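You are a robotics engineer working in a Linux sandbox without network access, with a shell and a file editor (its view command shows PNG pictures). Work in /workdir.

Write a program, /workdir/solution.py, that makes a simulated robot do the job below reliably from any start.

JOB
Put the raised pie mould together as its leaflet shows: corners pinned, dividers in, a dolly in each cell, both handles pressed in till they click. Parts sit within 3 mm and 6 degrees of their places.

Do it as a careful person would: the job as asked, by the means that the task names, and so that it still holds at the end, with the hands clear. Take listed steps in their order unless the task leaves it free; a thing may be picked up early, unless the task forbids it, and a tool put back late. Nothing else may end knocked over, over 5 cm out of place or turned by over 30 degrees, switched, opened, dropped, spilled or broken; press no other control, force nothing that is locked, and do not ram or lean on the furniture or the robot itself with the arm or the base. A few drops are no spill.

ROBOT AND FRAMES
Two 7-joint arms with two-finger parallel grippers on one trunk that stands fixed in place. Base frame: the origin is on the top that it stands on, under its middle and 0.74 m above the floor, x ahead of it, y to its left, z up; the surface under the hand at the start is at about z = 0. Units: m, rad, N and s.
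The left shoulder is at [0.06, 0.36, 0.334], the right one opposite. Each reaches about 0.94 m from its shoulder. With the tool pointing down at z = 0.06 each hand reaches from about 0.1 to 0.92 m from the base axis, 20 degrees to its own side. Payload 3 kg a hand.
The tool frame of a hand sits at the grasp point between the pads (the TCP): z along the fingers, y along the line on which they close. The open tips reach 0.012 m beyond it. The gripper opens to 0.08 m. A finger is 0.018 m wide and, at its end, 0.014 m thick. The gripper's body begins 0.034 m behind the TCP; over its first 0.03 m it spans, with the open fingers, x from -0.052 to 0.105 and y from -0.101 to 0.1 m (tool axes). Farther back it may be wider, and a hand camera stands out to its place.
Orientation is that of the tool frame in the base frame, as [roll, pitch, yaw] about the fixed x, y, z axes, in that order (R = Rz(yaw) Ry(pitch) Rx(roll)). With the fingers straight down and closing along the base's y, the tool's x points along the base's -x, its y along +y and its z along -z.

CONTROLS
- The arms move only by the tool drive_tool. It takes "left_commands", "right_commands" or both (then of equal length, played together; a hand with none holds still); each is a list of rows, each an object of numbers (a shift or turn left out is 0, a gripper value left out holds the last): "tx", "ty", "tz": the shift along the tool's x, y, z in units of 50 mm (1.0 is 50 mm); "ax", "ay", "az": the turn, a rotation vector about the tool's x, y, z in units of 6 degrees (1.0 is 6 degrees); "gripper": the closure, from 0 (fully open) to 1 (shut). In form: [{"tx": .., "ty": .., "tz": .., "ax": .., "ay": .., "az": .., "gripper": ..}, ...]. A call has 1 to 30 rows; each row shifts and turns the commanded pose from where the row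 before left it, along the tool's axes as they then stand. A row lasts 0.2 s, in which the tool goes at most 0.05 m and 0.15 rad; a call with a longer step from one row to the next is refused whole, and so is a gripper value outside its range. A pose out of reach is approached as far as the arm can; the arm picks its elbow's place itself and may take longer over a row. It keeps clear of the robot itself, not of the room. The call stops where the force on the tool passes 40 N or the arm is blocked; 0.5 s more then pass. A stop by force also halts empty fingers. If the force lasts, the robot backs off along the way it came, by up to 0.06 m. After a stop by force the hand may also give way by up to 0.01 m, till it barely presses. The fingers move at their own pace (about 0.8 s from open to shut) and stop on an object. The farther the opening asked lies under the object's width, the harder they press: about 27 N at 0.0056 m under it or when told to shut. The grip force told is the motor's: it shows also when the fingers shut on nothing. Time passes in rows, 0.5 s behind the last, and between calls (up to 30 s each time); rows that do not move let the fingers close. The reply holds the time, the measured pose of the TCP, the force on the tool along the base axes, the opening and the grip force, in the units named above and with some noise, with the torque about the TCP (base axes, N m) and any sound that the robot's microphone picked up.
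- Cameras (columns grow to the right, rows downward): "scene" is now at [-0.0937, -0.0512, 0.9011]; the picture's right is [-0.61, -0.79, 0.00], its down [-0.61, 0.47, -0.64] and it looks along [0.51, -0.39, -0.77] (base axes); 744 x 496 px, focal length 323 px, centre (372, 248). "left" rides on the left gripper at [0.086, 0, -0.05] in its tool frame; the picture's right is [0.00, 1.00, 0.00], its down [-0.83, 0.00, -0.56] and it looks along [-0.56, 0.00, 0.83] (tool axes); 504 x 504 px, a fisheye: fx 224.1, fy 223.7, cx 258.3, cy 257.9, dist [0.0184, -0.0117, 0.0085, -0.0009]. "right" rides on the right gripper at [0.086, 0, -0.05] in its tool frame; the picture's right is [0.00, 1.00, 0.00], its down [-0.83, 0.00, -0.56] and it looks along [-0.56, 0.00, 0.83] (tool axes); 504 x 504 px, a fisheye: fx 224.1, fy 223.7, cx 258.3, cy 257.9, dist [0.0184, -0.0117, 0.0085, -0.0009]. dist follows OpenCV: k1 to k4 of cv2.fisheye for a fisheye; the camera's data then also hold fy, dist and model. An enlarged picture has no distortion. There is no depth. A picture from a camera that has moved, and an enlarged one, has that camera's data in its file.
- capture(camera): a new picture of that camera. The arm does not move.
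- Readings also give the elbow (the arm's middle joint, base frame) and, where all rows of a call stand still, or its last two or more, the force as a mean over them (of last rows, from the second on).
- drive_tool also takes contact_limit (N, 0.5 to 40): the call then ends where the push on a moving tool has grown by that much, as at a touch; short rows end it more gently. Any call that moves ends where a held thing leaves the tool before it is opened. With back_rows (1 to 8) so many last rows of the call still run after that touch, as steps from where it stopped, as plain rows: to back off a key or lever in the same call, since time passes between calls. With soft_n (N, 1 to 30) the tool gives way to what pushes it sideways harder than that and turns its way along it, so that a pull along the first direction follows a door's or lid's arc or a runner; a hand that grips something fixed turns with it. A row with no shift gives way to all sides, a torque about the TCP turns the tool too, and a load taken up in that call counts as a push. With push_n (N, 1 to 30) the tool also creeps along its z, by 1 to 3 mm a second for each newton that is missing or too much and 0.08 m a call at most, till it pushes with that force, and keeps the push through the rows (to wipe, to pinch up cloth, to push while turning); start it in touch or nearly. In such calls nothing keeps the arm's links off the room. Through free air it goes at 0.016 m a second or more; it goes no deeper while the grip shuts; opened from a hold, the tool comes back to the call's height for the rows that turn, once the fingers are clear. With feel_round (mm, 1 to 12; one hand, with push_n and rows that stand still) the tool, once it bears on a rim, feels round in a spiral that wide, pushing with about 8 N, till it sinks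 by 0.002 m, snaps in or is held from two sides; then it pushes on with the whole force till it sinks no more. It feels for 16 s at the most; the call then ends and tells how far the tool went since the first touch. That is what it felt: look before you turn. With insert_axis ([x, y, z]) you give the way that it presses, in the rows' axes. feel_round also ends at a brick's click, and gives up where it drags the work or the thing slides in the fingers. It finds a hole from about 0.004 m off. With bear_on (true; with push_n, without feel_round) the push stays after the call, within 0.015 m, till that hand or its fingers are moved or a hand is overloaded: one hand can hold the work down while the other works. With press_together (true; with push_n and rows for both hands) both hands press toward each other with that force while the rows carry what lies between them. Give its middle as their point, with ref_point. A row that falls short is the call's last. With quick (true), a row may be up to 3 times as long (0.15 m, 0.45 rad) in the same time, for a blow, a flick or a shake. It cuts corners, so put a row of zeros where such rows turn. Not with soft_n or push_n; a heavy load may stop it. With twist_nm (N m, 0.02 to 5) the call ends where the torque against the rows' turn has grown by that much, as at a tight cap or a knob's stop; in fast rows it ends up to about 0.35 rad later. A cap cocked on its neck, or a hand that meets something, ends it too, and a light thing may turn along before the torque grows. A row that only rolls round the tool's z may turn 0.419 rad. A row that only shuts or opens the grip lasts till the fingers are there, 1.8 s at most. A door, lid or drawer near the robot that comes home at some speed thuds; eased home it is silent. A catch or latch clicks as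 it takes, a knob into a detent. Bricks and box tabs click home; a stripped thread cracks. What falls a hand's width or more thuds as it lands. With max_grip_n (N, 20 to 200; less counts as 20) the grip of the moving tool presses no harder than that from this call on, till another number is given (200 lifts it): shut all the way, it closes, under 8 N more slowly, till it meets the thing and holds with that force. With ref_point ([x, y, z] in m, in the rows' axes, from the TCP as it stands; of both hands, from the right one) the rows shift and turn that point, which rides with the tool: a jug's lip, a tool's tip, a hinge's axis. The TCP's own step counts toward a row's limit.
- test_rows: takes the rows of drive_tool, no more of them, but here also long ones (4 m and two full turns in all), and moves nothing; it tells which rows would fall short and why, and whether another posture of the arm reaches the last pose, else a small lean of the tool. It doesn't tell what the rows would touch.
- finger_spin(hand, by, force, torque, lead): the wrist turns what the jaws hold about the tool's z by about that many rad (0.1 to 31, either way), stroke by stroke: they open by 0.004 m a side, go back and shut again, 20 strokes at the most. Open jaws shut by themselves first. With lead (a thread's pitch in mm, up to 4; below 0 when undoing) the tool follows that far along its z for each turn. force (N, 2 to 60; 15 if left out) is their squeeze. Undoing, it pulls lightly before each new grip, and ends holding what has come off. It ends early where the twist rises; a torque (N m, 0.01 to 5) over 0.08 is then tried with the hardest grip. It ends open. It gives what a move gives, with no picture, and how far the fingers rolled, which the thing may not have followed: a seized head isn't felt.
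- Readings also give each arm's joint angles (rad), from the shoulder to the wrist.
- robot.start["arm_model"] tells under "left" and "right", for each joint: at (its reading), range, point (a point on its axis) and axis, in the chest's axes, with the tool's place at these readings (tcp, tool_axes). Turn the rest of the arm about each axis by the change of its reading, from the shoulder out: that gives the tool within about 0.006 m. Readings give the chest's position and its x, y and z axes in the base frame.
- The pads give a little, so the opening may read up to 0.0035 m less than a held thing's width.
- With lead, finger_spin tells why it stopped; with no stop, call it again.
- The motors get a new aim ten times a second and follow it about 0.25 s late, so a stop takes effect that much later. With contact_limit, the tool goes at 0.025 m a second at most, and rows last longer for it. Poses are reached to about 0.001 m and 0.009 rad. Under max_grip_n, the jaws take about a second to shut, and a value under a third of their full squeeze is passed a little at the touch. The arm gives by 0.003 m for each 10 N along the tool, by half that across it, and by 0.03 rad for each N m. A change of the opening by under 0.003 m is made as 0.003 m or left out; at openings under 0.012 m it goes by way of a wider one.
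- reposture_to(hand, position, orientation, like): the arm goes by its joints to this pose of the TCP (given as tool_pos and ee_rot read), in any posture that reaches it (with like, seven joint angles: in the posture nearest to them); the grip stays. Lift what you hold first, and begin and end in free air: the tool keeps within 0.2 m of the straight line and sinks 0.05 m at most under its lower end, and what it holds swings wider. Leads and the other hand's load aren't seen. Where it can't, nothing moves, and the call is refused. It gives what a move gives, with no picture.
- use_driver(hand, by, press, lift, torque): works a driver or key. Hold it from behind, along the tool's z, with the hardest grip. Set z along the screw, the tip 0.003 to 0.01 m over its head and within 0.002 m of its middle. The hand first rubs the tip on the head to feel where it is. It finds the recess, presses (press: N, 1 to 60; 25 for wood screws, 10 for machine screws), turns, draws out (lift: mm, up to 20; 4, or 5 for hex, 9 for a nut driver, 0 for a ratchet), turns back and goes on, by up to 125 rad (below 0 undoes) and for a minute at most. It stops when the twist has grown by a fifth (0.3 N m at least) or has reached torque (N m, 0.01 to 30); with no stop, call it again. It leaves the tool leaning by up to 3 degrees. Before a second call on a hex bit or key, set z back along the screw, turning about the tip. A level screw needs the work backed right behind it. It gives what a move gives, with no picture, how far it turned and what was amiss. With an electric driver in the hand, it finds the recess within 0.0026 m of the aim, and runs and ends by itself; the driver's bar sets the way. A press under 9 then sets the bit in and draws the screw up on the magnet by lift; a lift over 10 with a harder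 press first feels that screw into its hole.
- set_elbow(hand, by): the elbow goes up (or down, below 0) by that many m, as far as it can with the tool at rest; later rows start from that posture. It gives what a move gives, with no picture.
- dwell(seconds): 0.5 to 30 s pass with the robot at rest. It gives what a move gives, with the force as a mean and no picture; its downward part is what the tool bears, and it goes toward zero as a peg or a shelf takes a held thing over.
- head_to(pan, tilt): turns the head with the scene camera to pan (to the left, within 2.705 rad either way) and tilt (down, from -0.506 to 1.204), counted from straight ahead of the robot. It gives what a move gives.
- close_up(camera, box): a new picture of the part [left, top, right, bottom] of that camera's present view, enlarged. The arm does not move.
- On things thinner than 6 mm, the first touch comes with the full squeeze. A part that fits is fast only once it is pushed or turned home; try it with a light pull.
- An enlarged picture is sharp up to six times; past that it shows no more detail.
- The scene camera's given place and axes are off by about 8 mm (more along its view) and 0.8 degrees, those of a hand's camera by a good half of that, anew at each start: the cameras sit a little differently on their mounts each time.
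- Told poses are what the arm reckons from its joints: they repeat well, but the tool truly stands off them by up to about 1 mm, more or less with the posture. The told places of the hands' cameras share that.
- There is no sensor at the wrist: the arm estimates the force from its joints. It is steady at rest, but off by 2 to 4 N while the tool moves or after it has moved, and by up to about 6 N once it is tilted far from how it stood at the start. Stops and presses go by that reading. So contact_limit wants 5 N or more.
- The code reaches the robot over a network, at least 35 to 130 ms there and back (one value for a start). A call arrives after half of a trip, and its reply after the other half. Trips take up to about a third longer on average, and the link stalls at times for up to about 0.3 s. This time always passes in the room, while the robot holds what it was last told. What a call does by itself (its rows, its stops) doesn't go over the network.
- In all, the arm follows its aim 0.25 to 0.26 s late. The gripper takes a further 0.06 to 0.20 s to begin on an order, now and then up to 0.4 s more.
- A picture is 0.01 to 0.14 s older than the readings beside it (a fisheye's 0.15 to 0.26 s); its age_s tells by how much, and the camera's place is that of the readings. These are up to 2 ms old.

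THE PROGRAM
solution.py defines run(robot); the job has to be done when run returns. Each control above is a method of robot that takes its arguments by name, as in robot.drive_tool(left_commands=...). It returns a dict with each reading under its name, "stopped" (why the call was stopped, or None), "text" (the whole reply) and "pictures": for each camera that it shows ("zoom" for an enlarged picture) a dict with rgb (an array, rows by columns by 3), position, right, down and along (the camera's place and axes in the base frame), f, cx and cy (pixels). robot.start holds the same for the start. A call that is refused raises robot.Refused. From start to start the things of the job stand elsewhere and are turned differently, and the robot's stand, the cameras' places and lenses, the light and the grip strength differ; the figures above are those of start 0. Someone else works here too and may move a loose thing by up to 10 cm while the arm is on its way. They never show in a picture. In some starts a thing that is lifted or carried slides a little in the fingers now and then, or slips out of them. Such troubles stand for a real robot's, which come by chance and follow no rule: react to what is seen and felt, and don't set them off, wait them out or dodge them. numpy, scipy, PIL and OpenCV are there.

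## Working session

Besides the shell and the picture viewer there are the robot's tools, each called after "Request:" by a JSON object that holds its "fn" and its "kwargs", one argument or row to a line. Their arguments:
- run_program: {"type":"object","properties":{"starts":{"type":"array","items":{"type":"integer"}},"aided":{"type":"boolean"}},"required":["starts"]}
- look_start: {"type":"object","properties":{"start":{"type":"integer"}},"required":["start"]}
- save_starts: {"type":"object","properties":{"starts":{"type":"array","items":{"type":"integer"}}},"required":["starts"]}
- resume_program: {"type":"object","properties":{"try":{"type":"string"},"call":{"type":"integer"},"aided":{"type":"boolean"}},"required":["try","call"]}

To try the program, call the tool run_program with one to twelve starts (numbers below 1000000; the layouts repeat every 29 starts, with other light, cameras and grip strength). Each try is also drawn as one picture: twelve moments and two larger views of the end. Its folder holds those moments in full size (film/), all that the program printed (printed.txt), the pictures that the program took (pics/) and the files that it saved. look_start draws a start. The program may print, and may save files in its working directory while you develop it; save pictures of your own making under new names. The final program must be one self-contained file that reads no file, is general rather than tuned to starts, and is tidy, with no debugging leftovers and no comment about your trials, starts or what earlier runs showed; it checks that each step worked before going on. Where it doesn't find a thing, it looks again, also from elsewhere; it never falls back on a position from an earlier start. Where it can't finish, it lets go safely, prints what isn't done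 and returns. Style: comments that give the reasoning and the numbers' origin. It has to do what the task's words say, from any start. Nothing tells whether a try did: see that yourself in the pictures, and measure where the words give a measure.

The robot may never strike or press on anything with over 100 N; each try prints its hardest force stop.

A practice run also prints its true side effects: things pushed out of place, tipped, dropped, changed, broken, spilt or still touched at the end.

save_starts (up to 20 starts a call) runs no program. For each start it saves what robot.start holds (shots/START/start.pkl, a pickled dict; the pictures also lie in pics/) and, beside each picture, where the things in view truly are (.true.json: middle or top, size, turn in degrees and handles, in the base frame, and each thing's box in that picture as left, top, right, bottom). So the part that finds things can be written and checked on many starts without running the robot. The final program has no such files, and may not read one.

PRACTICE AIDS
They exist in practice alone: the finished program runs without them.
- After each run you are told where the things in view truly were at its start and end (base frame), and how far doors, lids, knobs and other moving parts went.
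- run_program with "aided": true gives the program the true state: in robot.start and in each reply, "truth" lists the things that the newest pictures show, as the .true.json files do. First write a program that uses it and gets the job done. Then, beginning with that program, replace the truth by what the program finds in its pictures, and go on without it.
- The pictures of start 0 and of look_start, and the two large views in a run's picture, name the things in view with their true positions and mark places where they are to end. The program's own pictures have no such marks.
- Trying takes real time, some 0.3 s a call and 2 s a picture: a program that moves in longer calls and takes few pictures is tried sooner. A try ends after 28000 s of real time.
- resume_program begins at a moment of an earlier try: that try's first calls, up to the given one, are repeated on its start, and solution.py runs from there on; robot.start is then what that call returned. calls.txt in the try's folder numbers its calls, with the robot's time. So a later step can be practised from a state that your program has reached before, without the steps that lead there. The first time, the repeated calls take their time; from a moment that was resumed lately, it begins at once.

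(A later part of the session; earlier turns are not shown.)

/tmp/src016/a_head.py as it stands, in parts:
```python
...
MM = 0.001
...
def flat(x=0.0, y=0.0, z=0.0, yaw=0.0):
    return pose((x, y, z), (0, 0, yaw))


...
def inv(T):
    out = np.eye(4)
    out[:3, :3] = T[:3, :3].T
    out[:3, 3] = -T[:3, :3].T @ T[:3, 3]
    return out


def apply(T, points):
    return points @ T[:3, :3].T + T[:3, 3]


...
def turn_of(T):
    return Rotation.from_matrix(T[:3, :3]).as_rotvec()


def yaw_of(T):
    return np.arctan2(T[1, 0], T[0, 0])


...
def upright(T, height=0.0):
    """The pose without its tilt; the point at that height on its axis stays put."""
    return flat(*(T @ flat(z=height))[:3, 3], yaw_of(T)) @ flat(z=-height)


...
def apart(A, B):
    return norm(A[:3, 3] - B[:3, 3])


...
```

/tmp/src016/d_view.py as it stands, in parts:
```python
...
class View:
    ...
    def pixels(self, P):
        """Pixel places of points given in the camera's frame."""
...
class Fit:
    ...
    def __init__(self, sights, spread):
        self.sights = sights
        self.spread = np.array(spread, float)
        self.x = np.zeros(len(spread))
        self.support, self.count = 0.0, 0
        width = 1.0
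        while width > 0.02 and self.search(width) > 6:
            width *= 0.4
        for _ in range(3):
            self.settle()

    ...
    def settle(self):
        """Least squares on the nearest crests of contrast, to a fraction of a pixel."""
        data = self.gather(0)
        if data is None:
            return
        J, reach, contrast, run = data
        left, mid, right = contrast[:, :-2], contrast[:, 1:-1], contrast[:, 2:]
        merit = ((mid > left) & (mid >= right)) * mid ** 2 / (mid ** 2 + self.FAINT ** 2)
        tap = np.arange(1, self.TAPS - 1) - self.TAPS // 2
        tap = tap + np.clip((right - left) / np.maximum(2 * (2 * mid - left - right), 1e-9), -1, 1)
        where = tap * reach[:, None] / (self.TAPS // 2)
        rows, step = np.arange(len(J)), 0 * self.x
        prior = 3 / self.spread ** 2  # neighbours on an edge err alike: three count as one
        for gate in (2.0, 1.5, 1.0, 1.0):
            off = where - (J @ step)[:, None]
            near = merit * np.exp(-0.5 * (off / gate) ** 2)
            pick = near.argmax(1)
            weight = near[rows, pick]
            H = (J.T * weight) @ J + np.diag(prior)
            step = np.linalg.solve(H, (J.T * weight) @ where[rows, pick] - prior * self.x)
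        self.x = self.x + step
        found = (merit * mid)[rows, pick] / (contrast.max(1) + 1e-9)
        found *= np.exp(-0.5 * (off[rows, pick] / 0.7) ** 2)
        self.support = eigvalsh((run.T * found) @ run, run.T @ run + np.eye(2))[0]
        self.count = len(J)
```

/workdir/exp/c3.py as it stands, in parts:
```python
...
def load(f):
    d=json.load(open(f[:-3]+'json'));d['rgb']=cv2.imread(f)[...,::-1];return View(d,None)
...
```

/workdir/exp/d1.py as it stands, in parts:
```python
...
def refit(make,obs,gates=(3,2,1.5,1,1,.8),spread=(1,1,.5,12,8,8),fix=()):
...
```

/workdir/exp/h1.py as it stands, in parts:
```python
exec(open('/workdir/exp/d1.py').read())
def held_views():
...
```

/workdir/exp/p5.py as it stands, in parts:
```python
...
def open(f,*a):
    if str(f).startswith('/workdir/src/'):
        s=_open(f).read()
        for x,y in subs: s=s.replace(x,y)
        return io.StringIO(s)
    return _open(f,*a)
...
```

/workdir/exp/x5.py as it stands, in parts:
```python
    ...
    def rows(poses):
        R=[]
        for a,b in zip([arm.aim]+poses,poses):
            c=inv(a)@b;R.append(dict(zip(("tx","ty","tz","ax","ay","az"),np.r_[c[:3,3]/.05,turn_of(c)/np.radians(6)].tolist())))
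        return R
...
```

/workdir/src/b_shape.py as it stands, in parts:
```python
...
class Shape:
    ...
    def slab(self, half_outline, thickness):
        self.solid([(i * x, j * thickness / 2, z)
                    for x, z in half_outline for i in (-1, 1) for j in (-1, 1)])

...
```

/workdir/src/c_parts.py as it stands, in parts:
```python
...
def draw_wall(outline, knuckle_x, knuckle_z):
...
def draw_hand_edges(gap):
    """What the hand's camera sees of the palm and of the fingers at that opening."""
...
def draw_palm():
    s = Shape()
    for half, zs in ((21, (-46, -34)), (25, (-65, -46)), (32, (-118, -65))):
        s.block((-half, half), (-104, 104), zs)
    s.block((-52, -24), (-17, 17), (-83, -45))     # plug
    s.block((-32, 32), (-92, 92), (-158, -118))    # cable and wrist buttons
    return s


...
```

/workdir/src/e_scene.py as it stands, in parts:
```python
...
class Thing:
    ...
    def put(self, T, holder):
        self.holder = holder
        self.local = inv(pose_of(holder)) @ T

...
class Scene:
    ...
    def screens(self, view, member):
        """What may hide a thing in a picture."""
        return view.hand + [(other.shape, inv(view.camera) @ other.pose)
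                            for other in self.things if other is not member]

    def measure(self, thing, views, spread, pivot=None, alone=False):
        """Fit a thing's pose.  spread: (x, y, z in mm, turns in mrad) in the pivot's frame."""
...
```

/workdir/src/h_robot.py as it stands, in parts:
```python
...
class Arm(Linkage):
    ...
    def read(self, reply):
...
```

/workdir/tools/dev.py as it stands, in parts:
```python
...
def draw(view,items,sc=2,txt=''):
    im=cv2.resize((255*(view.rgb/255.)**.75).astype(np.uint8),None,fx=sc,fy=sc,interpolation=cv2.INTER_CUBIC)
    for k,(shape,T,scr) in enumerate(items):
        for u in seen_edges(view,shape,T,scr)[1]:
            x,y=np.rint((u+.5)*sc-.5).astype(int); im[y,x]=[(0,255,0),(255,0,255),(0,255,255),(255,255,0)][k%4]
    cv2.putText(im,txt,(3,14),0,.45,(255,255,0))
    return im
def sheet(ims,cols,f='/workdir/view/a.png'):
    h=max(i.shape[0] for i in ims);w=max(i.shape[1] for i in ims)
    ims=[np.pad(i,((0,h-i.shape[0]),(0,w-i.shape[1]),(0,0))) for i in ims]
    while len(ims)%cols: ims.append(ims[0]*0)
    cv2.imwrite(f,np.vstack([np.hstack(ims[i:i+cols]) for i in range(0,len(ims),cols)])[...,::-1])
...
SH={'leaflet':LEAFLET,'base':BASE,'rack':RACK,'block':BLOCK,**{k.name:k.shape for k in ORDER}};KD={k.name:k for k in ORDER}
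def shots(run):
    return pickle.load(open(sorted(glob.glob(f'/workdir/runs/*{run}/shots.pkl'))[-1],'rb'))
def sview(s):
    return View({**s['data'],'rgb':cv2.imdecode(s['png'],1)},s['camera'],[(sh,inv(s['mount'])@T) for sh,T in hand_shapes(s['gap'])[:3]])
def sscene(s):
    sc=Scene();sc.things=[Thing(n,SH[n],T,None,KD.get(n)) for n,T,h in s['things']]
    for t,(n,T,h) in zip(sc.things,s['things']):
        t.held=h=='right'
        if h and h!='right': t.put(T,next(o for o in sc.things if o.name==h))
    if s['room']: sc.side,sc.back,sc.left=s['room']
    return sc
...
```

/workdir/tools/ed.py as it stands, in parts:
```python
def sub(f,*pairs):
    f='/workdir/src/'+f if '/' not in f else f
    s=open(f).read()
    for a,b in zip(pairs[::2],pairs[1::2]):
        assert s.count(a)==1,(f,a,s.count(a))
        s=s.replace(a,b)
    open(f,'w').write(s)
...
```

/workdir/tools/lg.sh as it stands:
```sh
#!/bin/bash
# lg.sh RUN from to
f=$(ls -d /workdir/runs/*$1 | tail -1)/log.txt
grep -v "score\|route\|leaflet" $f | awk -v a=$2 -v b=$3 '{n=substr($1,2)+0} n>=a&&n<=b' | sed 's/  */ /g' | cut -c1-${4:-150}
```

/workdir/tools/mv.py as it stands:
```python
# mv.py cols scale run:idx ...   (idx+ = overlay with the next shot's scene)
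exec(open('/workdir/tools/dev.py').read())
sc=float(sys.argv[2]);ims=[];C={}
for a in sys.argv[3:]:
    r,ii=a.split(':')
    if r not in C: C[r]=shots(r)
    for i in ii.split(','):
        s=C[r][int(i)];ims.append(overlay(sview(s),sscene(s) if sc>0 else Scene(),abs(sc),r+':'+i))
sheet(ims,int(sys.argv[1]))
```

View /workdir/view/a.png

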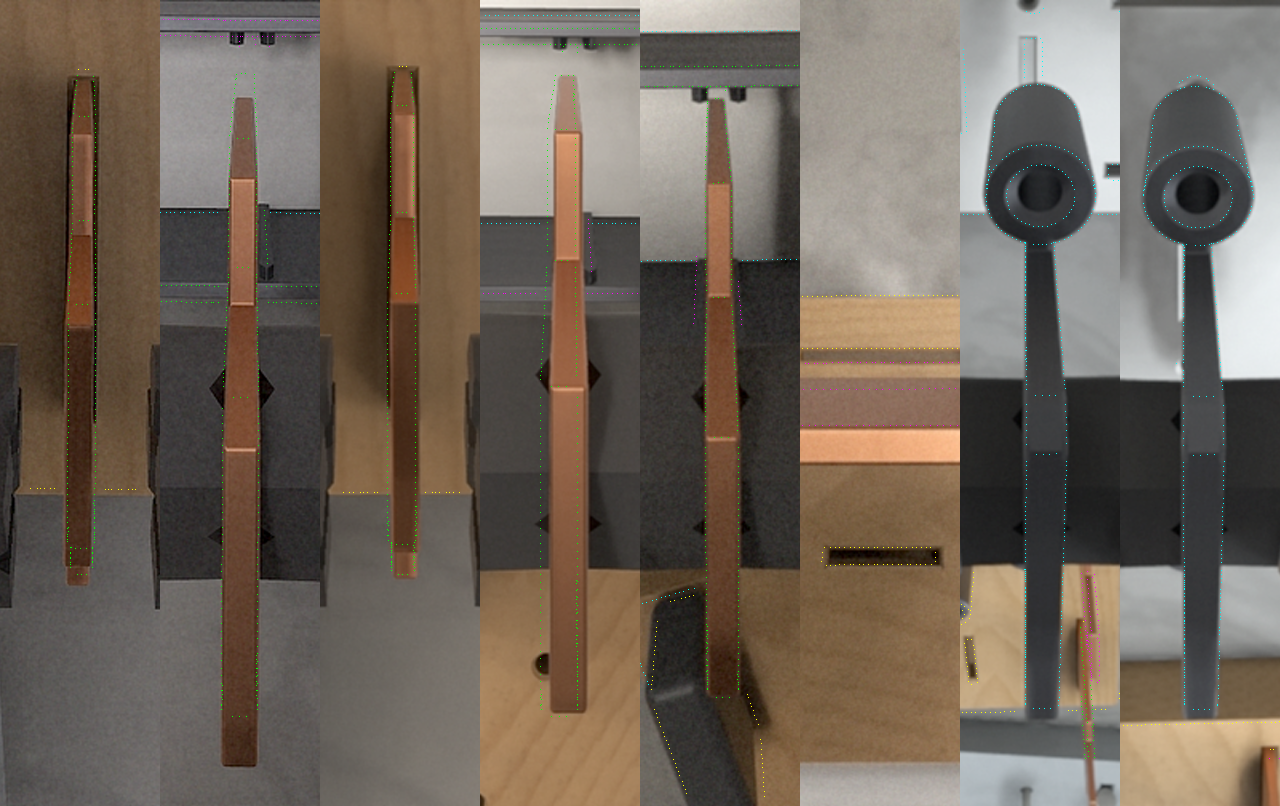

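```bash
cd /workdir && cat > exp/h3.py <<'EOF'
exec(open('/workdir/tools/dev.py').read())
ims=[]
for run,i in (('018_start104',114),('018_start104',115),('018_start100',70)):
    S=shots(run);s=S[i];v=sview(s);sc=sscene(s)
    print(s['told_mount'][:3,3]*1000,s['mount'][:3,3]*1000,turn_of(s['told_mount']), S[0]['data']['f'])
    t=min((t for t in sc.things if t.name=='divider'),key=lambda t:apart(t.pose,s['tool']))
    G=inv(t.pose)@s['tool'];print('tool on part',G[:3,3]*1000,np.arcsin(G[2,0]),'cam',(inv(t.pose)@v.camera)[:3,3]*1000)
    a=draw(v,[(t.shape,inv(v.camera)@t.pose,[]),(draw_hand_edges(s['gap']),inv(v.camera)@s['tool'],[])],1.6)
    for _ in range(3): f=sc.measure(t,[v],(3,1,5,20,60,10),flat(*s['tool'][:3,3],yaw_of(t.pose)))
    b=draw(v,[(t.shape,inv(v.camera)@f.pose,[])],1.6)
    u=int(v.pixels(apply(inv(v.camera),s['tool'][:3,3]))[0]*1.6)
    ims+=[a[:,u-170:u+170],b[:,u-50:u+50]]
cv2.imwrite('view/a.png',np.hstack(ims)[...,::-1])
EOF
python3 exp/h3.py
```

```text
[ 86.301   0.842 -49.626] [ 89.346   0.54  -45.442] [-0.466 -0.469  1.519] 224.1
tool on part [ 0.356 -0.09  92.706] 0.5970906376566898 cam [ 48.932  -0.458 180.58 ]
   fit divider  [ -2.9   0.1  -1.4   4.7 -10.8  -4.7] sup 0.66 n 215
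   fit divider  [ -2.8   0.5  -1.2  -4.2 -11.6   3.9] sup 0.69 n 270
   fit divider  [ -3.3   0.1  -2.4   6.1 -16.2  -6.9] sup 0.42 n 216
[ 86.301   0.842 -49.626] [ 89.346   0.54  -45.442] [-0.466 -0.469  1.519] 224.1
tool on part [-0.096  0.    64.848] 0.5965285658860227 cam [ 48.404  -0.518 152.578]
   fit divider  [-4.4 -0.  -0.4 -0.9 -7.8  2.7] sup 0.72 n 229
   fit divider  [-4.  -0.  -0.  -0.6 -2.5  2.3] sup 0.72 n 229
   fit divider  [-4.  -0.  -0.  -0.6 -2.8  2.3] sup 0.71 n 228
[ 86.302   0.642 -49.772] [ 84.765   0.187 -45.61 ] [-0.468 -0.466  1.52 ] 224.1
tool on part [ 0.31   0.002 93.124] 0.5960571601360309 cam [ 45.256  -0.321 178.234]
   fit divider  [ -1.4  -0.3  -0.3   2.1 -11.9   3.4] sup 0.66 n 217
   fit divider  [ -0.9  -0.3   0.5   2.4 -13.6   3.4] sup 0.71 n 219
   fit divider  [ -1.4  -0.3  -0.6   1.9 -10.    3.2] sup 0.68 n 218
```

View /workdir/view/a.png

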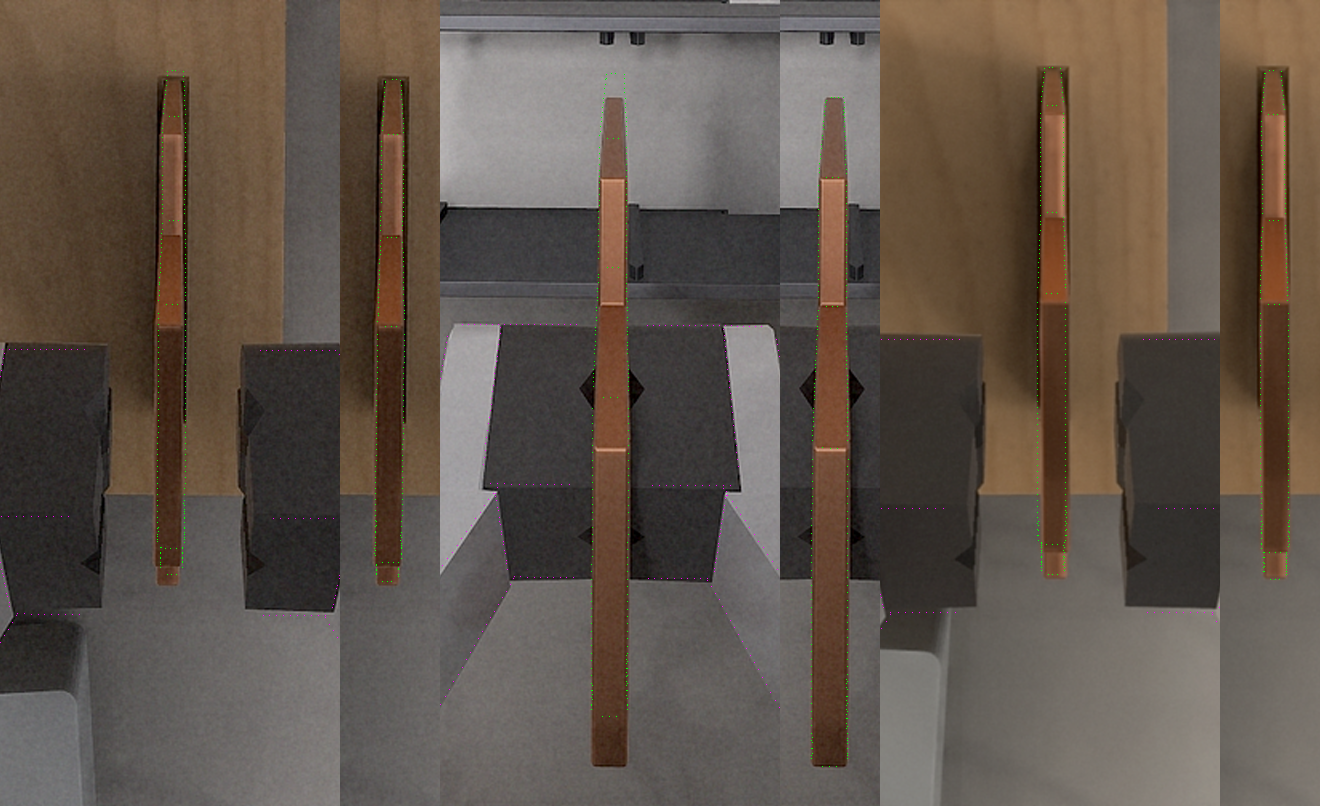

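```bash
cd /workdir && cp -r src /tmp/src018 && cat tools/ed.py && cat > /tmp/e.py <<'EOF'
exec(open('/workdir/tools/ed.py').read())
sub('c_parts.py','''    for half, zs in ((21, (-46, -34)), (25, (-65, -46)), (32, (-118, -65))):
''','''    s.slab([(10, -34), (16.2, -35.2), (21, -38), (21, -46)], 208)
    for half, zs in ((25, (-65, -46)), (32, (-118, -65))):
''')
sub('d_view.py','''        self.support = eigvalsh((run.T * found) @ run, run.T @ run + np.eye(2))[0]
''','''        drawn = run.T @ run + np.eye(2)
        self.support = eigvalsh((run.T * found) @ run, drawn)[0]
        self.doubt = eigvalsh((run.T * (1 - found)) @ run, drawn)[1]
        self.dbg = (run.T * found) @ run, run.T @ run  #dev
''','self.support, self.count = 0.0, 0','self.support, self.doubt, self.count = 0.0, 0.0, 0')
EOF
python3 /tmp/e.py
cat > exp/h4.py <<'EOF'
# gather the in-hand pictures of first attempts -> /tmp/inhand.pkl
exec(open('/workdir/tools/dev.py').read())
R=[]
for d in sorted(glob.glob('/workdir/runs/*01[68]_start*/shots.pkl')):
    S=pickle.load(open(d,'rb'));run=d.split('/')[-2];k=0;last=None
    for i,s in enumerate(S):
        h=[j for j,t in enumerate(s['things']) if t[2]=='right']
        if not h: k=0;continue
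        k+=1
        if k==1: G=inv(s['tool'])@s['things'][h[0]][1]
        if k in(1,3) and s['gap']>0.002 and s['tool'][2,3]<.3: R.append((run,i,k,h[0],G,s))
pickle.dump(R,open('/tmp/inhand.pkl','wb'));print(len(R),collections.Counter(r[5]['things'][r[3]][0] for r in R))
EOF
python3 exp/h4.py
cat > exp/h5.py <<'EOF'
exec(open('/workdir/tools/dev.py').read())
note=lambda *a:None
R=pickle.load(open('/tmp/inhand.pkl','rb'));half=int(sys.argv[1]);out={}
for n,(run,i,k,j,G,s) in list(enumerate(R))[half::2]:
    if '018' not in run: continue
    v=sview(s);sc=sscene(s);t=sc.things[j];rows=[]
    A=s['tool']@G
    for d in (0,0,0,5,10,15,20,8,13):
        t.put(A@flat(z=-d*MM),None)
        f=sc.measure(t,[v],(1.8,.6,2.2,6,12,6),flat(*s['tool'][:3,3],np.arctan2(-s['tool'][0,1],s['tool'][1,1])))
        x=f.x*1000;x[2]-=d
        rows.append((d,x,f.support,f.doubt,f.count,getattr(f,'dbg',None),f.pose))
    out[n]=rows
pickle.dump(out,open(f'/tmp/h5_{half}.pkl','wb'))
EOF
export OMP_NUM_THREADS=1; time (python3 exp/h5.py 0 & python3 exp/h5.py 1; wait)
```

```text
def sub(f,*pairs):
    f='/workdir/src/'+f if '/' not in f else f
    s=open(f).read()
    for a,b in zip(pairs[::2],pairs[1::2]):
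        assert s.count(a)==1,(f,a,s.count(a))
        s=s.replace(a,b)
    open(f,'w').write(s)
def between(f,a,b,new):
    f='/workdir/src/'+f;s=open(f).read();assert s.count(a)==1,(a,s.count(a));i=s.index(a);j=s.index(b,i) if b else len(s)
    open(f,'w').write(s[:i]+new+s[j:])
441 Counter({'pin': 116, 'dolly': 83, 'long wall': 69, 'short wall': 64, 'divider': 61, 'handle': 48})
real	2m10.466s
user	3m57.863s
sys	0m19.510s
```

```bash
cd /workdir && cat > exp/h6.py <<'EOF'
import pickle,numpy as np,collections
np.set_printoptions(precision=1,suppress=True,linewidth=200)
R=pickle.load(open('/tmp/inhand.pkl','rb'));O={**pickle.load(open('/tmp/h5_0.pkl','rb')),**pickle.load(open('/tmp/h5_1.pkl','rb'))}
st=collections.defaultdict(list)
for n in sorted(O):
    run,i,k,j,G,s=R[n];rows=O[n];name=s['things'][j][0]
    near=[r for r in rows if r[1][2]>-4];far=[r for r in rows if r[1][2]<=-4]
    a=max(near,key=lambda r:r[2]) if near else rows[0];b=max(far,key=lambda r:r[2])
    first=[r[2] for r in rows[:3]]
    if b[2]>a[2]-.1 or min(first)<a[2]-.15 or a[2]<.45:
        print(n,run[9:],i,k,name[:5],'H0',' '.join('%.2f'%f for f in first),'best %.2f/%.2f n%d'%(a[2],1-a[3],a[4]),a[1][[0,2,4]],'far %.2f n%d'%(b[2],b[4]),b[1][[0,2,4]])
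    else: st[name].append(np.r_[a[2]*100,b[2]*100,a[1]])
for k,v in st.items(): v=np.array(v);print(k,len(v),'mean',v.mean(0),'sd',v.std(0))
EOF
python3 exp/h6.py | sed 's/  */ /g'
```

```text
152 100 15 1 short H0 0.40 0.40 0.39 best 0.42/0.43 n323 [ 0.2 -0.2 -0.4] far 0.32 n327 [ 0.3 -4.5 2.3]
153 100 17 3 short H0 0.36 0.36 0.36 best 0.37/0.38 n331 [-0.6 0.7 -3.7] far 0.29 n341 [ 0.2 -4.8 10.8]
160 100 56 1 pin H0 0.80 0.57 0.57 best 0.80/0.80 n268 [ 0.6 -0.2 -9.3] far 0.33 n232 [ 0.5 -14.1 -8.9]
161 100 58 3 pin H0 0.47 0.47 0.48 best 0.48/0.48 n251 [-0.2 -0.7 -1.2] far 0.40 n202 [ 0.2 -14.9 0.7]
177 100 103 3 handl H0 -0.00 -0.00 0.00 best 0.25/0.52 n69 [ 2. -1.2 -0.9] far 0.51 n81 [ -0. -14.2 0.1]
202 101 79 1 dolly H0 0.40 0.39 0.40 best 0.40/0.41 n362 [ 0.8 -0.7 -13.7] far 0.25 n374 [ 1.2 -15.5 -8.1]
205 101 87 3 handl H0 0.30 0.47 0.38 best 0.54/0.59 n198 [-0.7 0.6 -9.2] far 0.45 n92 [ -0.3 -16.2 -1. ]
210 104 18 1 short H0 0.34 0.29 0.32 best 0.29/0.30 n380 [ 0.6 -3.4 -14.2] far 0.69 n286 [ 1.3 -16.6 25.4]
211 104 20 3 short H0 0.36 0.29 0.35 best 0.29/0.30 n393 [ 0.4 -2. -18.6] far 0.62 n276 [ -0.9 -18. -16.6]
220 104 105 1 pin H0 0.81 0.53 0.81 best 0.81/0.82 n254 [ 0.5 -0.1 -7.5] far 0.43 n215 [ 0.1 -13.6 -22. ]
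222 104 110 1 pin H0 0.62 0.88 0.59 best 0.88/0.89 n180 [ 0.1 1.7 -13. ] far 0.28 n167 [ -2.2 -15.8 4.4]
227 106 11 3 short H0 0.55 0.60 0.54 best 0.60/0.60 n444 [ 0.5 -0.5 7.9] far 0.54 n410 [ 1.6 -4.1 18.7]
228 106 18 1 short H0 0.33 0.35 0.36 best 0.44/0.44 n367 [-0.6 -3.4 14.8] far 0.34 n378 [ -2.1 -12.1 -0.3]
229 106 20 3 short H0 0.38 0.37 0.37 best 0.44/0.44 n371 [-0.5 -3.5 18.2] far 0.33 n341 [ 0.5 -4.6 7. ]
238 106 49 1 pin H0 0.88 0.63 0.87 best 0.88/0.89 n162 [ 0.3 0.4 -7.7] far 0.31 n150 [ 0.4 -14.2 -11.2]
241 106 56 3 pin H0 0.73 0.89 0.90 best 0.90/0.91 n159 [ 0.5 0.8 -7.1] far 0.39 n157 [ 2. -8.3 14.7]
253 106 91 3 handl H0 0.56 0.45 0.54 best 0.56/0.61 n77 [ 0.8 -0.2 -0.7] far 0.51 n71 [ 0.3 -11.9 -0.3]
256 107 14 1 short H0 0.54 0.55 0.54 best 0.55/0.56 n381 [-1.1 -0.6 -3.8] far 0.56 n340 [-1.1 -5. 3.1]
265 107 81 3 pin H0 0.82 0.81 0.44 best 0.82/0.83 n199 [-0.3 0.1 -3.4] far 0.44 n168 [ -0.1 -14.5 -5.2]
281 107 126 3 handl H0 0.44 0.41 0.73 best 0.73/0.74 n194 [-0.2 0.2 -2.3] far 0.48 n200 [ 3.2 -5.8 23.8]
284 107 166 1 handl H0 0.06 0.04 0.06 best 0.07/0.85 n136 [-0.3 -0.6 0.6] far 0.72 n146 [ 0.8 -14.4 0.1]
285 107 168 3 handl H0 0.07 0.07 0.06 best 0.07/0.94 n136 [-0.7 -1. -0.5] far 0.65 n155 [ 0. -15.3 -0.5]
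287 108 11 3 short H0 0.60 0.59 0.62 best 0.62/0.63 n413 [0.3 0.3 6.4] far 0.52 n375 [ 1.4 -4.6 16.3]
298 108 49 1 pin H0 0.76 0.77 0.43 best 0.77/0.77 n217 [-0.3 1.1 -5.2] far 0.34 n195 [ 0.3 -14.7 -0.2]
310 108 89 1 dolly H0 0.42 0.42 0.42 best 0.42/0.43 n363 [ 1.6 1.1 -3.4] far 0.31 n366 [ 1.2 -15.3 3.4]
313 108 97 3 handl H0 0.53 0.53 0.52 best 0.53/0.62 n78 [0.1 0.5 0.1] far 0.67 n70 [ -0.7 -11.9 0.5]
339 113 108 1 dolly H0 0.33 0.32 0.33 best 0.33/0.34 n325 [ 0.5 -0.1 0.4] far 0.33 n280 [ 4.5 -24.6 -9.9]
340 113 121 1 dolly H0 0.42 0.43 0.43 best 0.43/0.44 n438 [-0.2 0.9 13.5] far 0.29 n400 [ -0.5 -11.5 -1.2]
341 113 123 3 dolly H0 0.43 0.44 0.43 best 0.44/0.44 n419 [-0.4 1.1 10.2] far 0.30 n375 [ 0.4 -13.4 4.7]
342 113 155 1 dolly H0 0.40 0.41 0.41 best 0.42/0.42 n437 [ 0. 1. 16.9] far 0.30 n395 [ 1.5 -15.2 7.7]
343 113 157 3 dolly H0 0.42 0.42 0.41 best 0.43/0.44 n407 [ -0.4 0.6 -20.5] far 0.31 n383 [ -1. -10.4 10.6]
344 113 189 1 dolly H0 0.38 0.38 0.39 best 0.39/0.39 n408 [-0.2 -0.8 1.4] far 0.33 n389 [ 0.3 -14.1 5.2]
345 113 191 3 dolly H0 0.40 0.40 0.40 best 0.40/0.41 n383 [-0.1 -0.7 -1.7] far 0.35 n348 [ 3.5 -18.6 8.3]
380 87 95 1 handl H0 0.65 0.65 0.82 best 0.82/0.83 n193 [-0.5 1. -3.1] far 0.27 n177 [ -0.4 -17.4 -7.1]
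381 87 97 3 handl H0 0.75 0.36 0.68 best 0.75/0.83 n192 [ -0. 0.5 -15.5] far 0.48 n200 [ 3. -4.8 22.9]
384 95 9 1 short H0 0.56 0.57 0.56 best 0.57/0.58 n443 [ 0.1 0.4 -1.7] far 0.49 n401 [ 1.1 -4.6 15.7]
385 95 11 3 short H0 0.58 0.54 0.57 best 0.58/0.59 n440 [ 0.5 -1.1 1.1] far 0.53 n406 [ 1.2 -4.5 16.8]
392 95 64 1 pin H0 0.37 0.40 0.38 best 0.40/0.41 n272 [0.4 2. 7.9] far 0.73 n213 [ 0.7 -12.4 1.2]
393 95 66 3 pin H0 0.34 0.34 0.34 best 0.34/0.36 n262 [-1. -1.2 13.6] far 0.70 n217 [ 0.8 -12.3 13. ]
398 95 80 1 pin H0 0.57 0.55 0.55 best 0.75/0.76 n173 [-0. 0.6 -4.3] far 0.40 n165 [ 2.3 -10.3 18.5]
399 95 82 3 pin H0 0.57 0.56 0.76 best 0.76/0.77 n171 [-0. 0.7 -3.4] far 0.42 n165 [ 2.3 -9.4 20.7]
403 95 93 3 divid H0 0.40 0.57 0.55 best 0.57/0.58 n263 [ 2.6 -0.6 8.5] far 0.32 n268 [ 3.5 -8. 19. ]
413 95 145 3 handl H0 0.52 0.48 0.64 best 0.64/0.75 n75 [ 0. 0. -0.] far 0.72 n71 [ -0.2 -11.8 0.4]
428 96 59 1 pin H0 0.52 0.45 0.87 best 0.87/0.88 n204 [ 0.1 0.5 -8.2] far 0.39 n194 [ 2. -4.9 2.5]
429 96 61 3 pin H0 0.84 0.47 0.84 best 0.84/0.85 n202 [-0.2 0.7 -7.9] far 0.45 n191 [ 1.6 -4.1 13.9]
short wall 29 mean [62.2 40.7 0.4 0. -0. -0.6 11. -0.2] sd [4.5 6.7 0.7 0.2 1. 2.3 5.4 2.5]
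long wall 40 mean [70.8 38.2 0.1 -0. 0. -0.7 -2.7 -1.4] sd [6.9 5.1 0.4 0.2 0.8 2.5 6.2 2. ]
pin 66 mean [77. 39.5 0. 0. 0.1 -1. -2.5 -0. ] sd [ 6.9 6.7 0.3 0.3 0.5 11.5 5. 0.2]
divider 41 mean [71.2 42.4 0.5 -0. -0.2 -0.6 3.4 -0.2] sd [5.4 8.9 1. 0.3 0.5 3.4 2.9 3.1]
dolly 52 mean [56. 34. 0.1 0. -0.3 0.1 0.3 -0.4] sd [3.1 4.4 0.4 0.3 0.5 4.1 4.1 2.6]
handle 18 mean [70.2 41.4 0.1 -0. 0.3 -1.6 -1.8 0.4] sd [ 7.5 9.3 1. 0.2 0.5 2.6 11.1 2.8]
```

```bash
cd /workdir && cat > exp/h7.py <<'EOF'
exec(open('/workdir/tools/dev.py').read())
R=pickle.load(open('/tmp/inhand.pkl','rb'));O={**pickle.load(open('/tmp/h5_0.pkl','rb')),**pickle.load(open('/tmp/h5_1.pkl','rb'))}
ims=[]
for n in map(int,sys.argv[2:]):
    run,i,k,j,G,s=R[n];v=sview(s);sh=SH[s['things'][j][0]];T=O[n][0][6]
    a=draw(v,[(sh,inv(v.camera)@T,v.hand)],1.7,str(n));u=int(v.pixels(apply(inv(v.camera),s['tool'][:3,3]))[0]*1.7);w=int(sys.argv[1])
    a=(255*(a/255.)**.7).astype(np.uint8)
    ims.append(a[:,max(u-w,0):u+w])
sheet(ims,len(ims))
EOF
python3 exp/h7.py 130 152 228 256 287 384; cat exp/d1.py | head -40
```

```text
# collect all close views of each kind, re-based on the better mounts
exec(open('/workdir/tools/dev.py').read())
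import inspect
from scipy.spatial import cKDTree
note=lambda *a:None
MT=pickle.load(open('/workdir/exp/mounts2.pkl','rb'))
def reshots(run):
    M=MT[run];return [dict(s,camera=s['camera']@inv(s['mount'])@M,mount=M) for s in shots(run)]
def crest(view,uv,run,gate):
    c=edge_strength(view,uv,run,np.full(len(uv),10.),81);l,m,rr=c[:,:-2],c[:,1:-1],c[:,2:]
    wh=(np.arange(1,80)-40+np.clip((rr-l)/np.maximum(2*(2*m-l-rr),1e-9),-1,1))/4
    near=((m>l)&(m>=rr))*m*m/(m*m+.035**2)*np.exp(-.5*(wh/gate)**2);k=near.argmax(1);i=np.arange(len(uv))
    return wh[i,k],near[i,k]
def collect(name,runs,near=.2,minsup=.42,most=14):
    out=[]
    for run in runs:
        got=[]
        for n,s in enumerate(reshots(run)):
            if n<6 or s['data']['f']<330: continue
            v=None
            for k,(nm,T,h) in enumerate(s['things']):
                if nm==name and apart(T@flat(z=.04),s['camera'])<near: got.append((n,k,s))
        for i in RNG.permutation(len(got))[:most]:
            n,k,s=got[i];v=sview(s);sc=sscene(s);t=sc.things[k];f=sc.measure(t,[v],(1,1,1,12,8,8))
            if f.support>minsup and f.count>120: out.append((v,inv(v.camera)@t.pose,f.x.copy(),sc.screens(v,t),f'{run}:{n}'))
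    print(name,len(out));return out
def refit(make,obs,gates=(3,2,1.5,1,1,.8),spread=(1,1,.5,12,8,8),fix=()):
    dims={k:v.default for k,v in inspect.signature(make).parameters.items()};keys=[k for k in dims if k not in fix];d0=dict(dims);P6=np.diag((np.array(spread)*.001)**-2.)*3
    for gate in gates:
        sh=make(**dims);alt=[make(**{**dims,k:dims[k]+1e-5}) for k in keys];H=np.eye(len(keys));g=-np.array([dims[k]-d0[k] for k in keys]);back=[];sw=sn=0
        for v,T0,x,scr,_ in obs:
            T=T0@moved(x);eye=inv(T)[:3,3];con=lambda s:s.points+s.radius[:,None]*unit(np.cross(s.along,s.points-eye))
            P,uv,run=seen_edges(v,sh,T,scr);idx=cKDTree(con(sh)).query(P)[1];n=run[:,::-1]*[-1,1]
            A=np.stack([((v.pixels(apply(T0@moved(x+d),P))-uv)*n).sum(1)/1e-6 for d in 1e-6*np.eye(6)],1)
            B=np.stack([((v.pixels(apply(T,con(s)[idx]))-uv)*n).sum(1)/1e-5 if len(s.points)==len(sh.points) else 0*idx for s in alt],1)
            r,w=crest(v,uv,run,gate);sw+=w.sum();sn+=len(w);Ai=np.linalg.inv((A.T*w)@A+P6);AB=(A.T*w)@B;ga=(A.T*w)@r-P6@x
            H+=(B.T*w)@B-AB.T@Ai@AB;g+=(B.T*w)@r-AB.T@Ai@ga;back.append((x,Ai,ga,AB))
        s=np.linalg.solve(H,g)
        for x,Ai,ga,AB in back: x+=Ai@(ga-AB@s)
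        for k,e in zip(keys,s): dims[k]+=e
```

View /workdir/view/a.png

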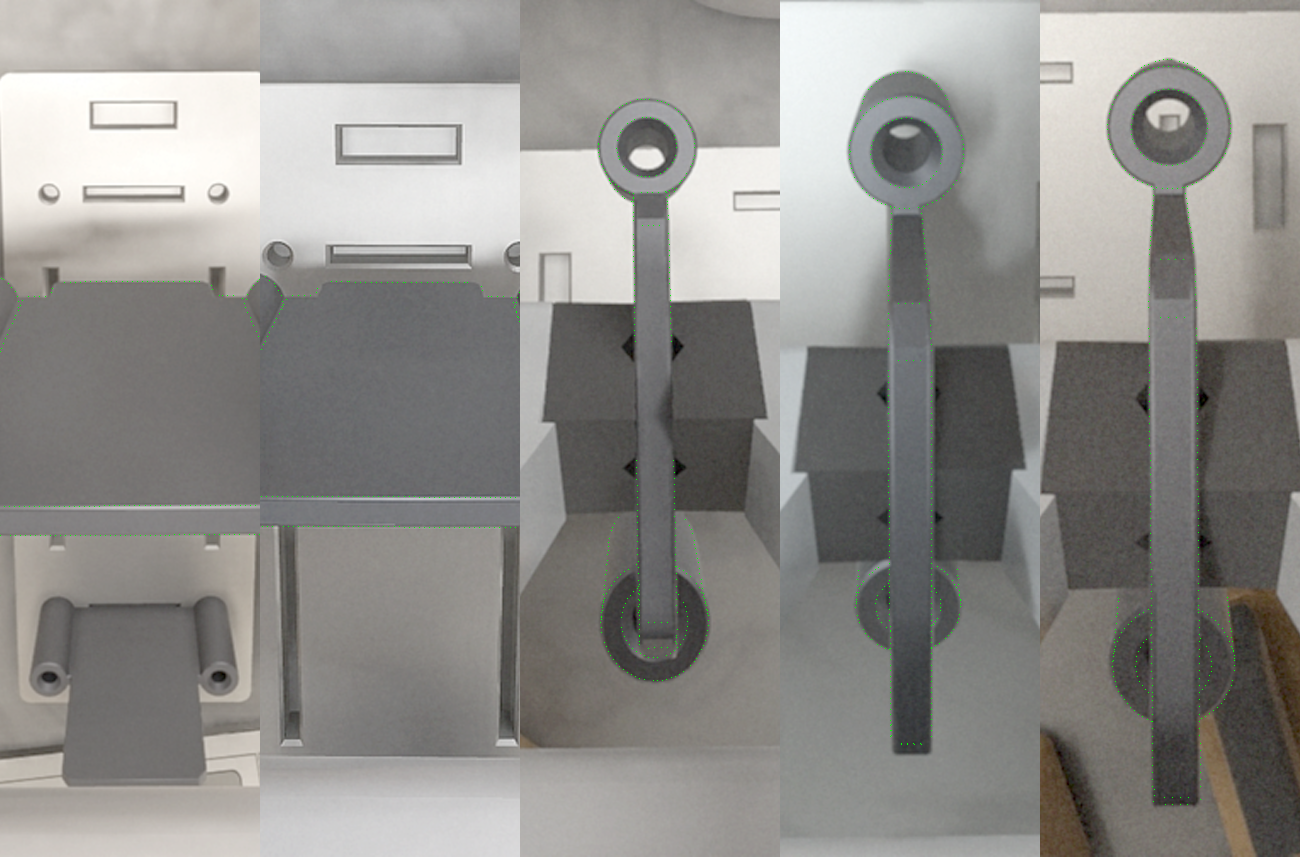

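```bash
cd /workdir && sed -n 40,46p exp/d1.py; cat > exp/d2.py <<'EOF'
src=open('/workdir/exp/d1.py').read()
exec(src[:src.index("        for k,e in zip(keys,s): dims[k]+=e")]+"        for k,e in zip(keys,s): dims[k]+=e\n    print('sup %.3f'%(sw/sn),{k:round(v,2) for k,v in dims.items()},(np.mean([o[2] for o in obs],0)*1000).round(1));return dims\n")
R=pickle.load(open('/tmp/inhand.pkl','rb'));O={**pickle.load(open('/tmp/h5_0.pkl','rb')),**pickle.load(open('/tmp/h5_1.pkl','rb'))}
def getobs():
    obs=[]
    for n in O:
        run,i,k,j,G,s=R[n]
        if s['things'][j][0]=='short wall' and n not in(210,211):
            v=sview(s);sc=sscene(s);t=sc.things[j];T=upright(O[n][0][6],.036)
            obs.append((v,inv(v.camera)@T,np.zeros(6),sc.screens(v,t),n))
    return obs
for a,b,c in ((23.3,66.5,21.8),(22.5,66.5,21),(23.6,64.3,20.8)):
    def make(x1=23.65,x2=a,z2=b,x3=c,k0=8.3,k1=36.1,top=68.):
        return draw_wall([(16.5,0),(18,1.5),(18,8),(x1,8),(x2,z2),(x3,top)],32,(k0,k1))
    obs=getobs();d=refit(make,obs,fix=('top',))
S=shots('018_start100');ims=[]
for i in (103,106):
    v=sview(S[i]);ims.append(cv2.resize((255*(v.rgb[60:300,:170]/255.)**.5).astype(np.uint8),None,fx=2,fy=2,interpolation=2))
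v=sview(R[228][5]);ims.append(cv2.resize((255*(v.rgb[130:370,90:260]/255.)**.5).astype(np.uint8),None,fx=2,fy=2,interpolation=2))
sheet(ims,3)
EOF
python3 exp/d2.py
```

```text
        for k,e in zip(keys,s): dims[k]+=e
    print('support %.3f'%(sw/sn),' '.join('%s=%.2f(%.2f)'%(k,dims[k],e) for k,e in zip(keys,np.sqrt(np.diag(np.linalg.inv(H))))),'mean x',np.mean([o[2] for o in obs],0)*1000)
    return make(**dims)
def show(sh,obs,idx,cols=3,sc=1):
    sheet([draw(obs[i][0],[(sh,obs[i][1]@moved(obs[i][2]),obs[i][3])],sc,obs[i][4]) for i in idx],cols)
sup 0.791 {'x1': np.float64(24.94), 'x2': np.float64(23.33), 'z2': np.float64(66.12), 'x3': np.float64(21.64), 'k0': np.float64(7.89), 'k1': np.float64(36.06), 'top': 68.0} [ 0.1  0.  -0.   1.  -4.1 -0.1]
sup 0.799 {'x1': np.float64(24.99), 'x2': np.float64(22.9), 'z2': np.float64(66.09), 'x3': np.float64(20.99), 'k0': np.float64(7.97), 'k1': np.float64(36.2), 'top': 68.0} [ 0.1  0.  -0.1  1.  -4.  -0.1]
sup 0.804 {'x1': np.float64(24.88), 'x2': np.float64(23.71), 'z2': np.float64(64.54), 'x3': np.float64(20.92), 'k0': np.float64(8.0), 'k1': np.float64(36.21), 'top': 68.0} [ 0.1  0.1 -0.2  0.9 -3.7 -0.3]
```

View /workdir/view/a.png

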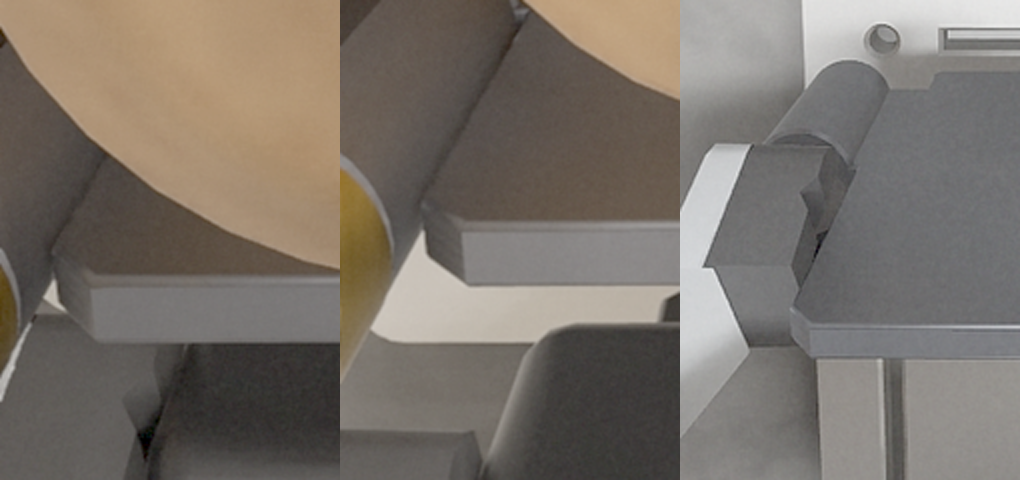

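```bash
cd /workdir && f=$(ls -d runs/*018_start113)/log.txt; grep "MOVE dolly\|TROUBLE" $f | sed 's/  */ /g' | cut -c1-75 | head -24; n=$(grep "MOVE dolly None" $f | head -1| sed 's/\[\([0-9]*\)\].*/\1/'); tools/lg.sh 018_start113 $n $((n+8)) 100 | grep -v held; for s in 108 96; do echo == $s; f=$(ls -d runs/*018_start$s)/log.txt; grep -B2 "TROUBLE" $f | grep -v held| sed 's/  */ /g' | cut -c1-200 | head -12;  grep "MOVE handle\|STOP" $f | sed 's/  */ /g' | cut -c1-220 | head -5; done
```

```text
[38] TROUBLE the long wall does not go into its place
[86] MOVE dolly base [0.059 0. ] cost 2.0 lean 0.45 [ 1. -0.3 0. 2.7 0. 1.2
[92] MOVE dolly base [0. 0.] cost 5.0 lean 0.80 [ 1.1 -0.5 -0.4 2.9 0. 1.5 
[98] MOVE dolly None [ 0.137 -0.018] cost 10.7 lean -0.37 [ 0.6 -0.5 -0.9 2
[99] TROUBLE the dolly is not where it was
[102] MOVE dolly None [ 0.137 -0.018] cost 10.2 lean -0.37 [ 1.7 1. -1.6 3.
[103] TROUBLE the dolly is not where it was
[106] MOVE dolly None [ 0.137 -0.018] cost 10.2 lean 0.33 [ 1.8 1. -1.5 3. 
[111] MOVE dolly base [-0.059 0. ] cost 2.7 lean 0.45 [-0.4 1.1 1.7 2.5 -0.
[112] TROUBLE the dolly is not where it was
[115] MOVE dolly base [-0.059 0. ] cost 2.7 lean 0.45 [-0.4 1.1 1.7 2.5 -0.
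[116] TROUBLE the dolly is not where it was
[119] MOVE dolly base [-0.059 0. ] cost 2.8 lean 0.45 [-0.4 1.1 1.7 2.5 -0.
[139] TROUBLE the dolly does not go into its place
[142] MOVE dolly None [ 0.137 -0.018] cost 1.0 lean 0.51 [ 0.8 0.2 -0. 1.8 
[145] MOVE dolly base [-0.059 0. ] cost 2.6 lean 0.45 [-0.4 1. 1.7 2.5 -0.7
[146] TROUBLE the dolly is not where it was
[149] MOVE dolly base [-0.059 0. ] cost 2.7 lean 0.45 [-0.4 1. 1.7 2.5 -0.7
[150] TROUBLE the dolly is not where it was
[153] MOVE dolly base [-0.059 0. ] cost 2.6 lean 0.45 [-0.4 1.1 1.7 2.5 -0.
[173] TROUBLE the dolly does not go into its place
[176] MOVE dolly None [ 0.137 -0.018] cost 1.2 lean 0.49 [ 0.8 0.2 -0. 1.8 
[179] MOVE dolly base [-0.059 0. ] cost 2.4 lean 0.45 [-0.4 1.2 1.7 2.5 -0.
[180] TROUBLE the dolly is not where it was
[98] fit dolly [-0.3 -0.3 0.2 -2.5 1.7 -3.5] sup 0.59 n 479
[98] MOVE dolly None [ 0.137 -0.018] cost 10.7 lean -0.37 [ 0.6 -0.5 -0.9 2.9 -0.6 1.4 -2.1] [ 1.2 -
[99] fit dolly [ 1.7 -0.2 0.3 1.3 0.3 -50.3] sup 0.45 n 485
[99] fit dolly alone [ 1.6 -0.2 0.3 1.6 0.4 -50. ] sup 0.45 n 484
[99] TROUBLE the dolly is not where it was
[102] fit base [-0.7 -0.2 -0.3 0.2 -0. -3. ] sup 0.61 n 1215
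[102] fit rack [-0.2 0.8 -0. 0.6 -0. 1.6] sup 0.86 n 546
[102] fit block [-0.6 -0.1 -0.2 0. 0.1 2.2] sup 0.73 n 288
[102] fit dolly [ -0.4 -1.6 -0.1 0.1 0. -37.7] sup 0.52 n 135
[102] MOVE dolly None [ 0.137 -0.018] cost 10.2 lean -0.37 [ 1.7 1. -1.6 3. 0.6 1.3 -3.1] [ 1.2 -0. 
[103] fit dolly [ 0.6 1.4 0. -0. 0.5 -80.2] sup 0.37 n 494
[103] fit dolly alone [ 0.7 1.3 0.1 -0.5 0.2 -86.9] sup 0.37 n 496
[103] TROUBLE the dolly is not where it was
[106] fit base [ 0.1 0.2 -0. 0.6 0.1 0.2] sup 0.62 n 1213
[106] fit rack [ 0. -0.9 0.2 0.6 -0.1 -1.2] sup 0.87 n 547
[106] fit block [ 0.1 0.9 -0.2 0.1 0.1 -0.9] sup 0.72 n 287
[106] fit dolly [ 0.3 0.8 -0.2 0. 0. -36.9] sup 0.52 n 126
[106] MOVE dolly None [ 0.137 -0.018] cost 10.2 lean 0.33 [ 1.8 1. -1.5 3. 0.6 1.3 -0. ] [ 1.3 -0. -
== 108
[82] fit dolly [ 0.2 0.3 0.1 -1.7 3.7 -97.3] sup 0.59 n 467
[83] fit dolly [ 3.1 6. -0.5 0.1 -0.1 62.7] sup 0.17 n 468
[83] TROUBLE the dolly is not under the fingers
--
[103] fit base [ 0.7 -0.7 0.2 -2.4 0.2 -0.4] sup 0.60 n 1035
[103] TROUBLE the arm fell short
--
[109] fit base [ 2.2 -2.6 -0.1 -2. 2.8 -1.8] sup 0.58 n 1025
[109] TROUBLE the arm fell short
--
[115] fit base [ 1.8 -0.3 0.2 -3.9 -1.2 -0.9] sup 0.59 n 920
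[115] TROUBLE the arm fell short
[93] MOVE handle base [-0.12 0. ] cost 3.4 lean 0.30 [-0.5 -0.2 -0. 2.7 -0.2 0.9 -0.4] [-0.2 0.1 0.4 2.4 -0.1 1. -0.1] t 584.5
[99] MOVE handle base [0.12 0. ] cost 10.8 lean -0.10 [-0.6 -0.2 -0.2 2.7 0.1 0.5 -0.9] [-0.4 0.1 0. 2.9 -2.7 -0.1 2. ] t 627.8
[107] MOVE handle base [0.12 0. ] cost 6.8 lean -0.10 [-0.4 -0.2 -0.2 2.2 -0.2 1.4 -0.4] [-0.5 0.1 0.1 2.9 -2.5 -0.1 1.8] t 682.9
[113] MOVE handle base [0.12 0. ] cost 6.7 lean -0.10 [-0.4 -0.2 -0.1 2.2 -0.2 1.4 -0.4] [-0.5 0.1 0.1 2.9 -2.6 -0.1 1.8] t 716.8
[119] MOVE handle base [0.12 0. ] cost 6.5 lean -0.10 [-0.4 -0.2 -0.2 2.2 -0.2 1.4 -0.4] [-0.5 0.1 0.1 2.9 -2.6 -0.1 1.9] t 756.7
== 96
[96] fit base [ 0.9 -0.2 -0.2 -1.1 3.5 -0.3] sup 0.51 n 920
[96] TROUBLE the arm fell short
[96] route 272
[96] TROUBLE the arm was stopped on its way
--
[102] fit handle [-0.1 1.4 -0.2 -1.7 -0. -0.2] sup 0.20 n 32
[102] fit handle [ 0.1 -0.9 0. 1.2 0. 3.5] sup 0.05 n 47
[102] TROUBLE the handle is not to be seen
--
[108] fit handle [ 0. 1.3 -0.2 -1.7 0. -0.1] sup 0.17 n 32
[108] fit handle [ 0.1 -1.1 0. 1.2 0.1 13.1] sup 0.07 n 51
[108] TROUBLE the handle is not to be seen
[92] MOVE handle base [0.12 0. ] cost 10.5 lean -0.20 [ 1.2 0.9 -1.8 2.7 1.3 1. -1.5] [ 0.2 -0. -0.3 3. 2.4 0. -2.5] t 617.2
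[96] STOP stopped (right hand): the held thing left the tool; the commanded pose is now the measured one [-0.7 0.8 -0.7] 0.0
```

```bash
cd /workdir && python3 tools/mv.py 4 0.7 018_start113:98,102,109,111,120,123 018_start108:81,82; d=$(ls -d runs/*018_start108); ls $d; grep -n -i "short\|near\|clear" $d/calls.txt | cut -c1-300 | head -5; sed -n 300,303p $d/calls.txt | cut -c1-200
```

```text
calls.txt
film
film.png
log.txt
pics
printed.txt
shots.pkl
solution.py
300 447.6 s reposture_to
301 450.4 s reposture_to
302 451.8 s reposture_to
303 451.8 s close_up
```

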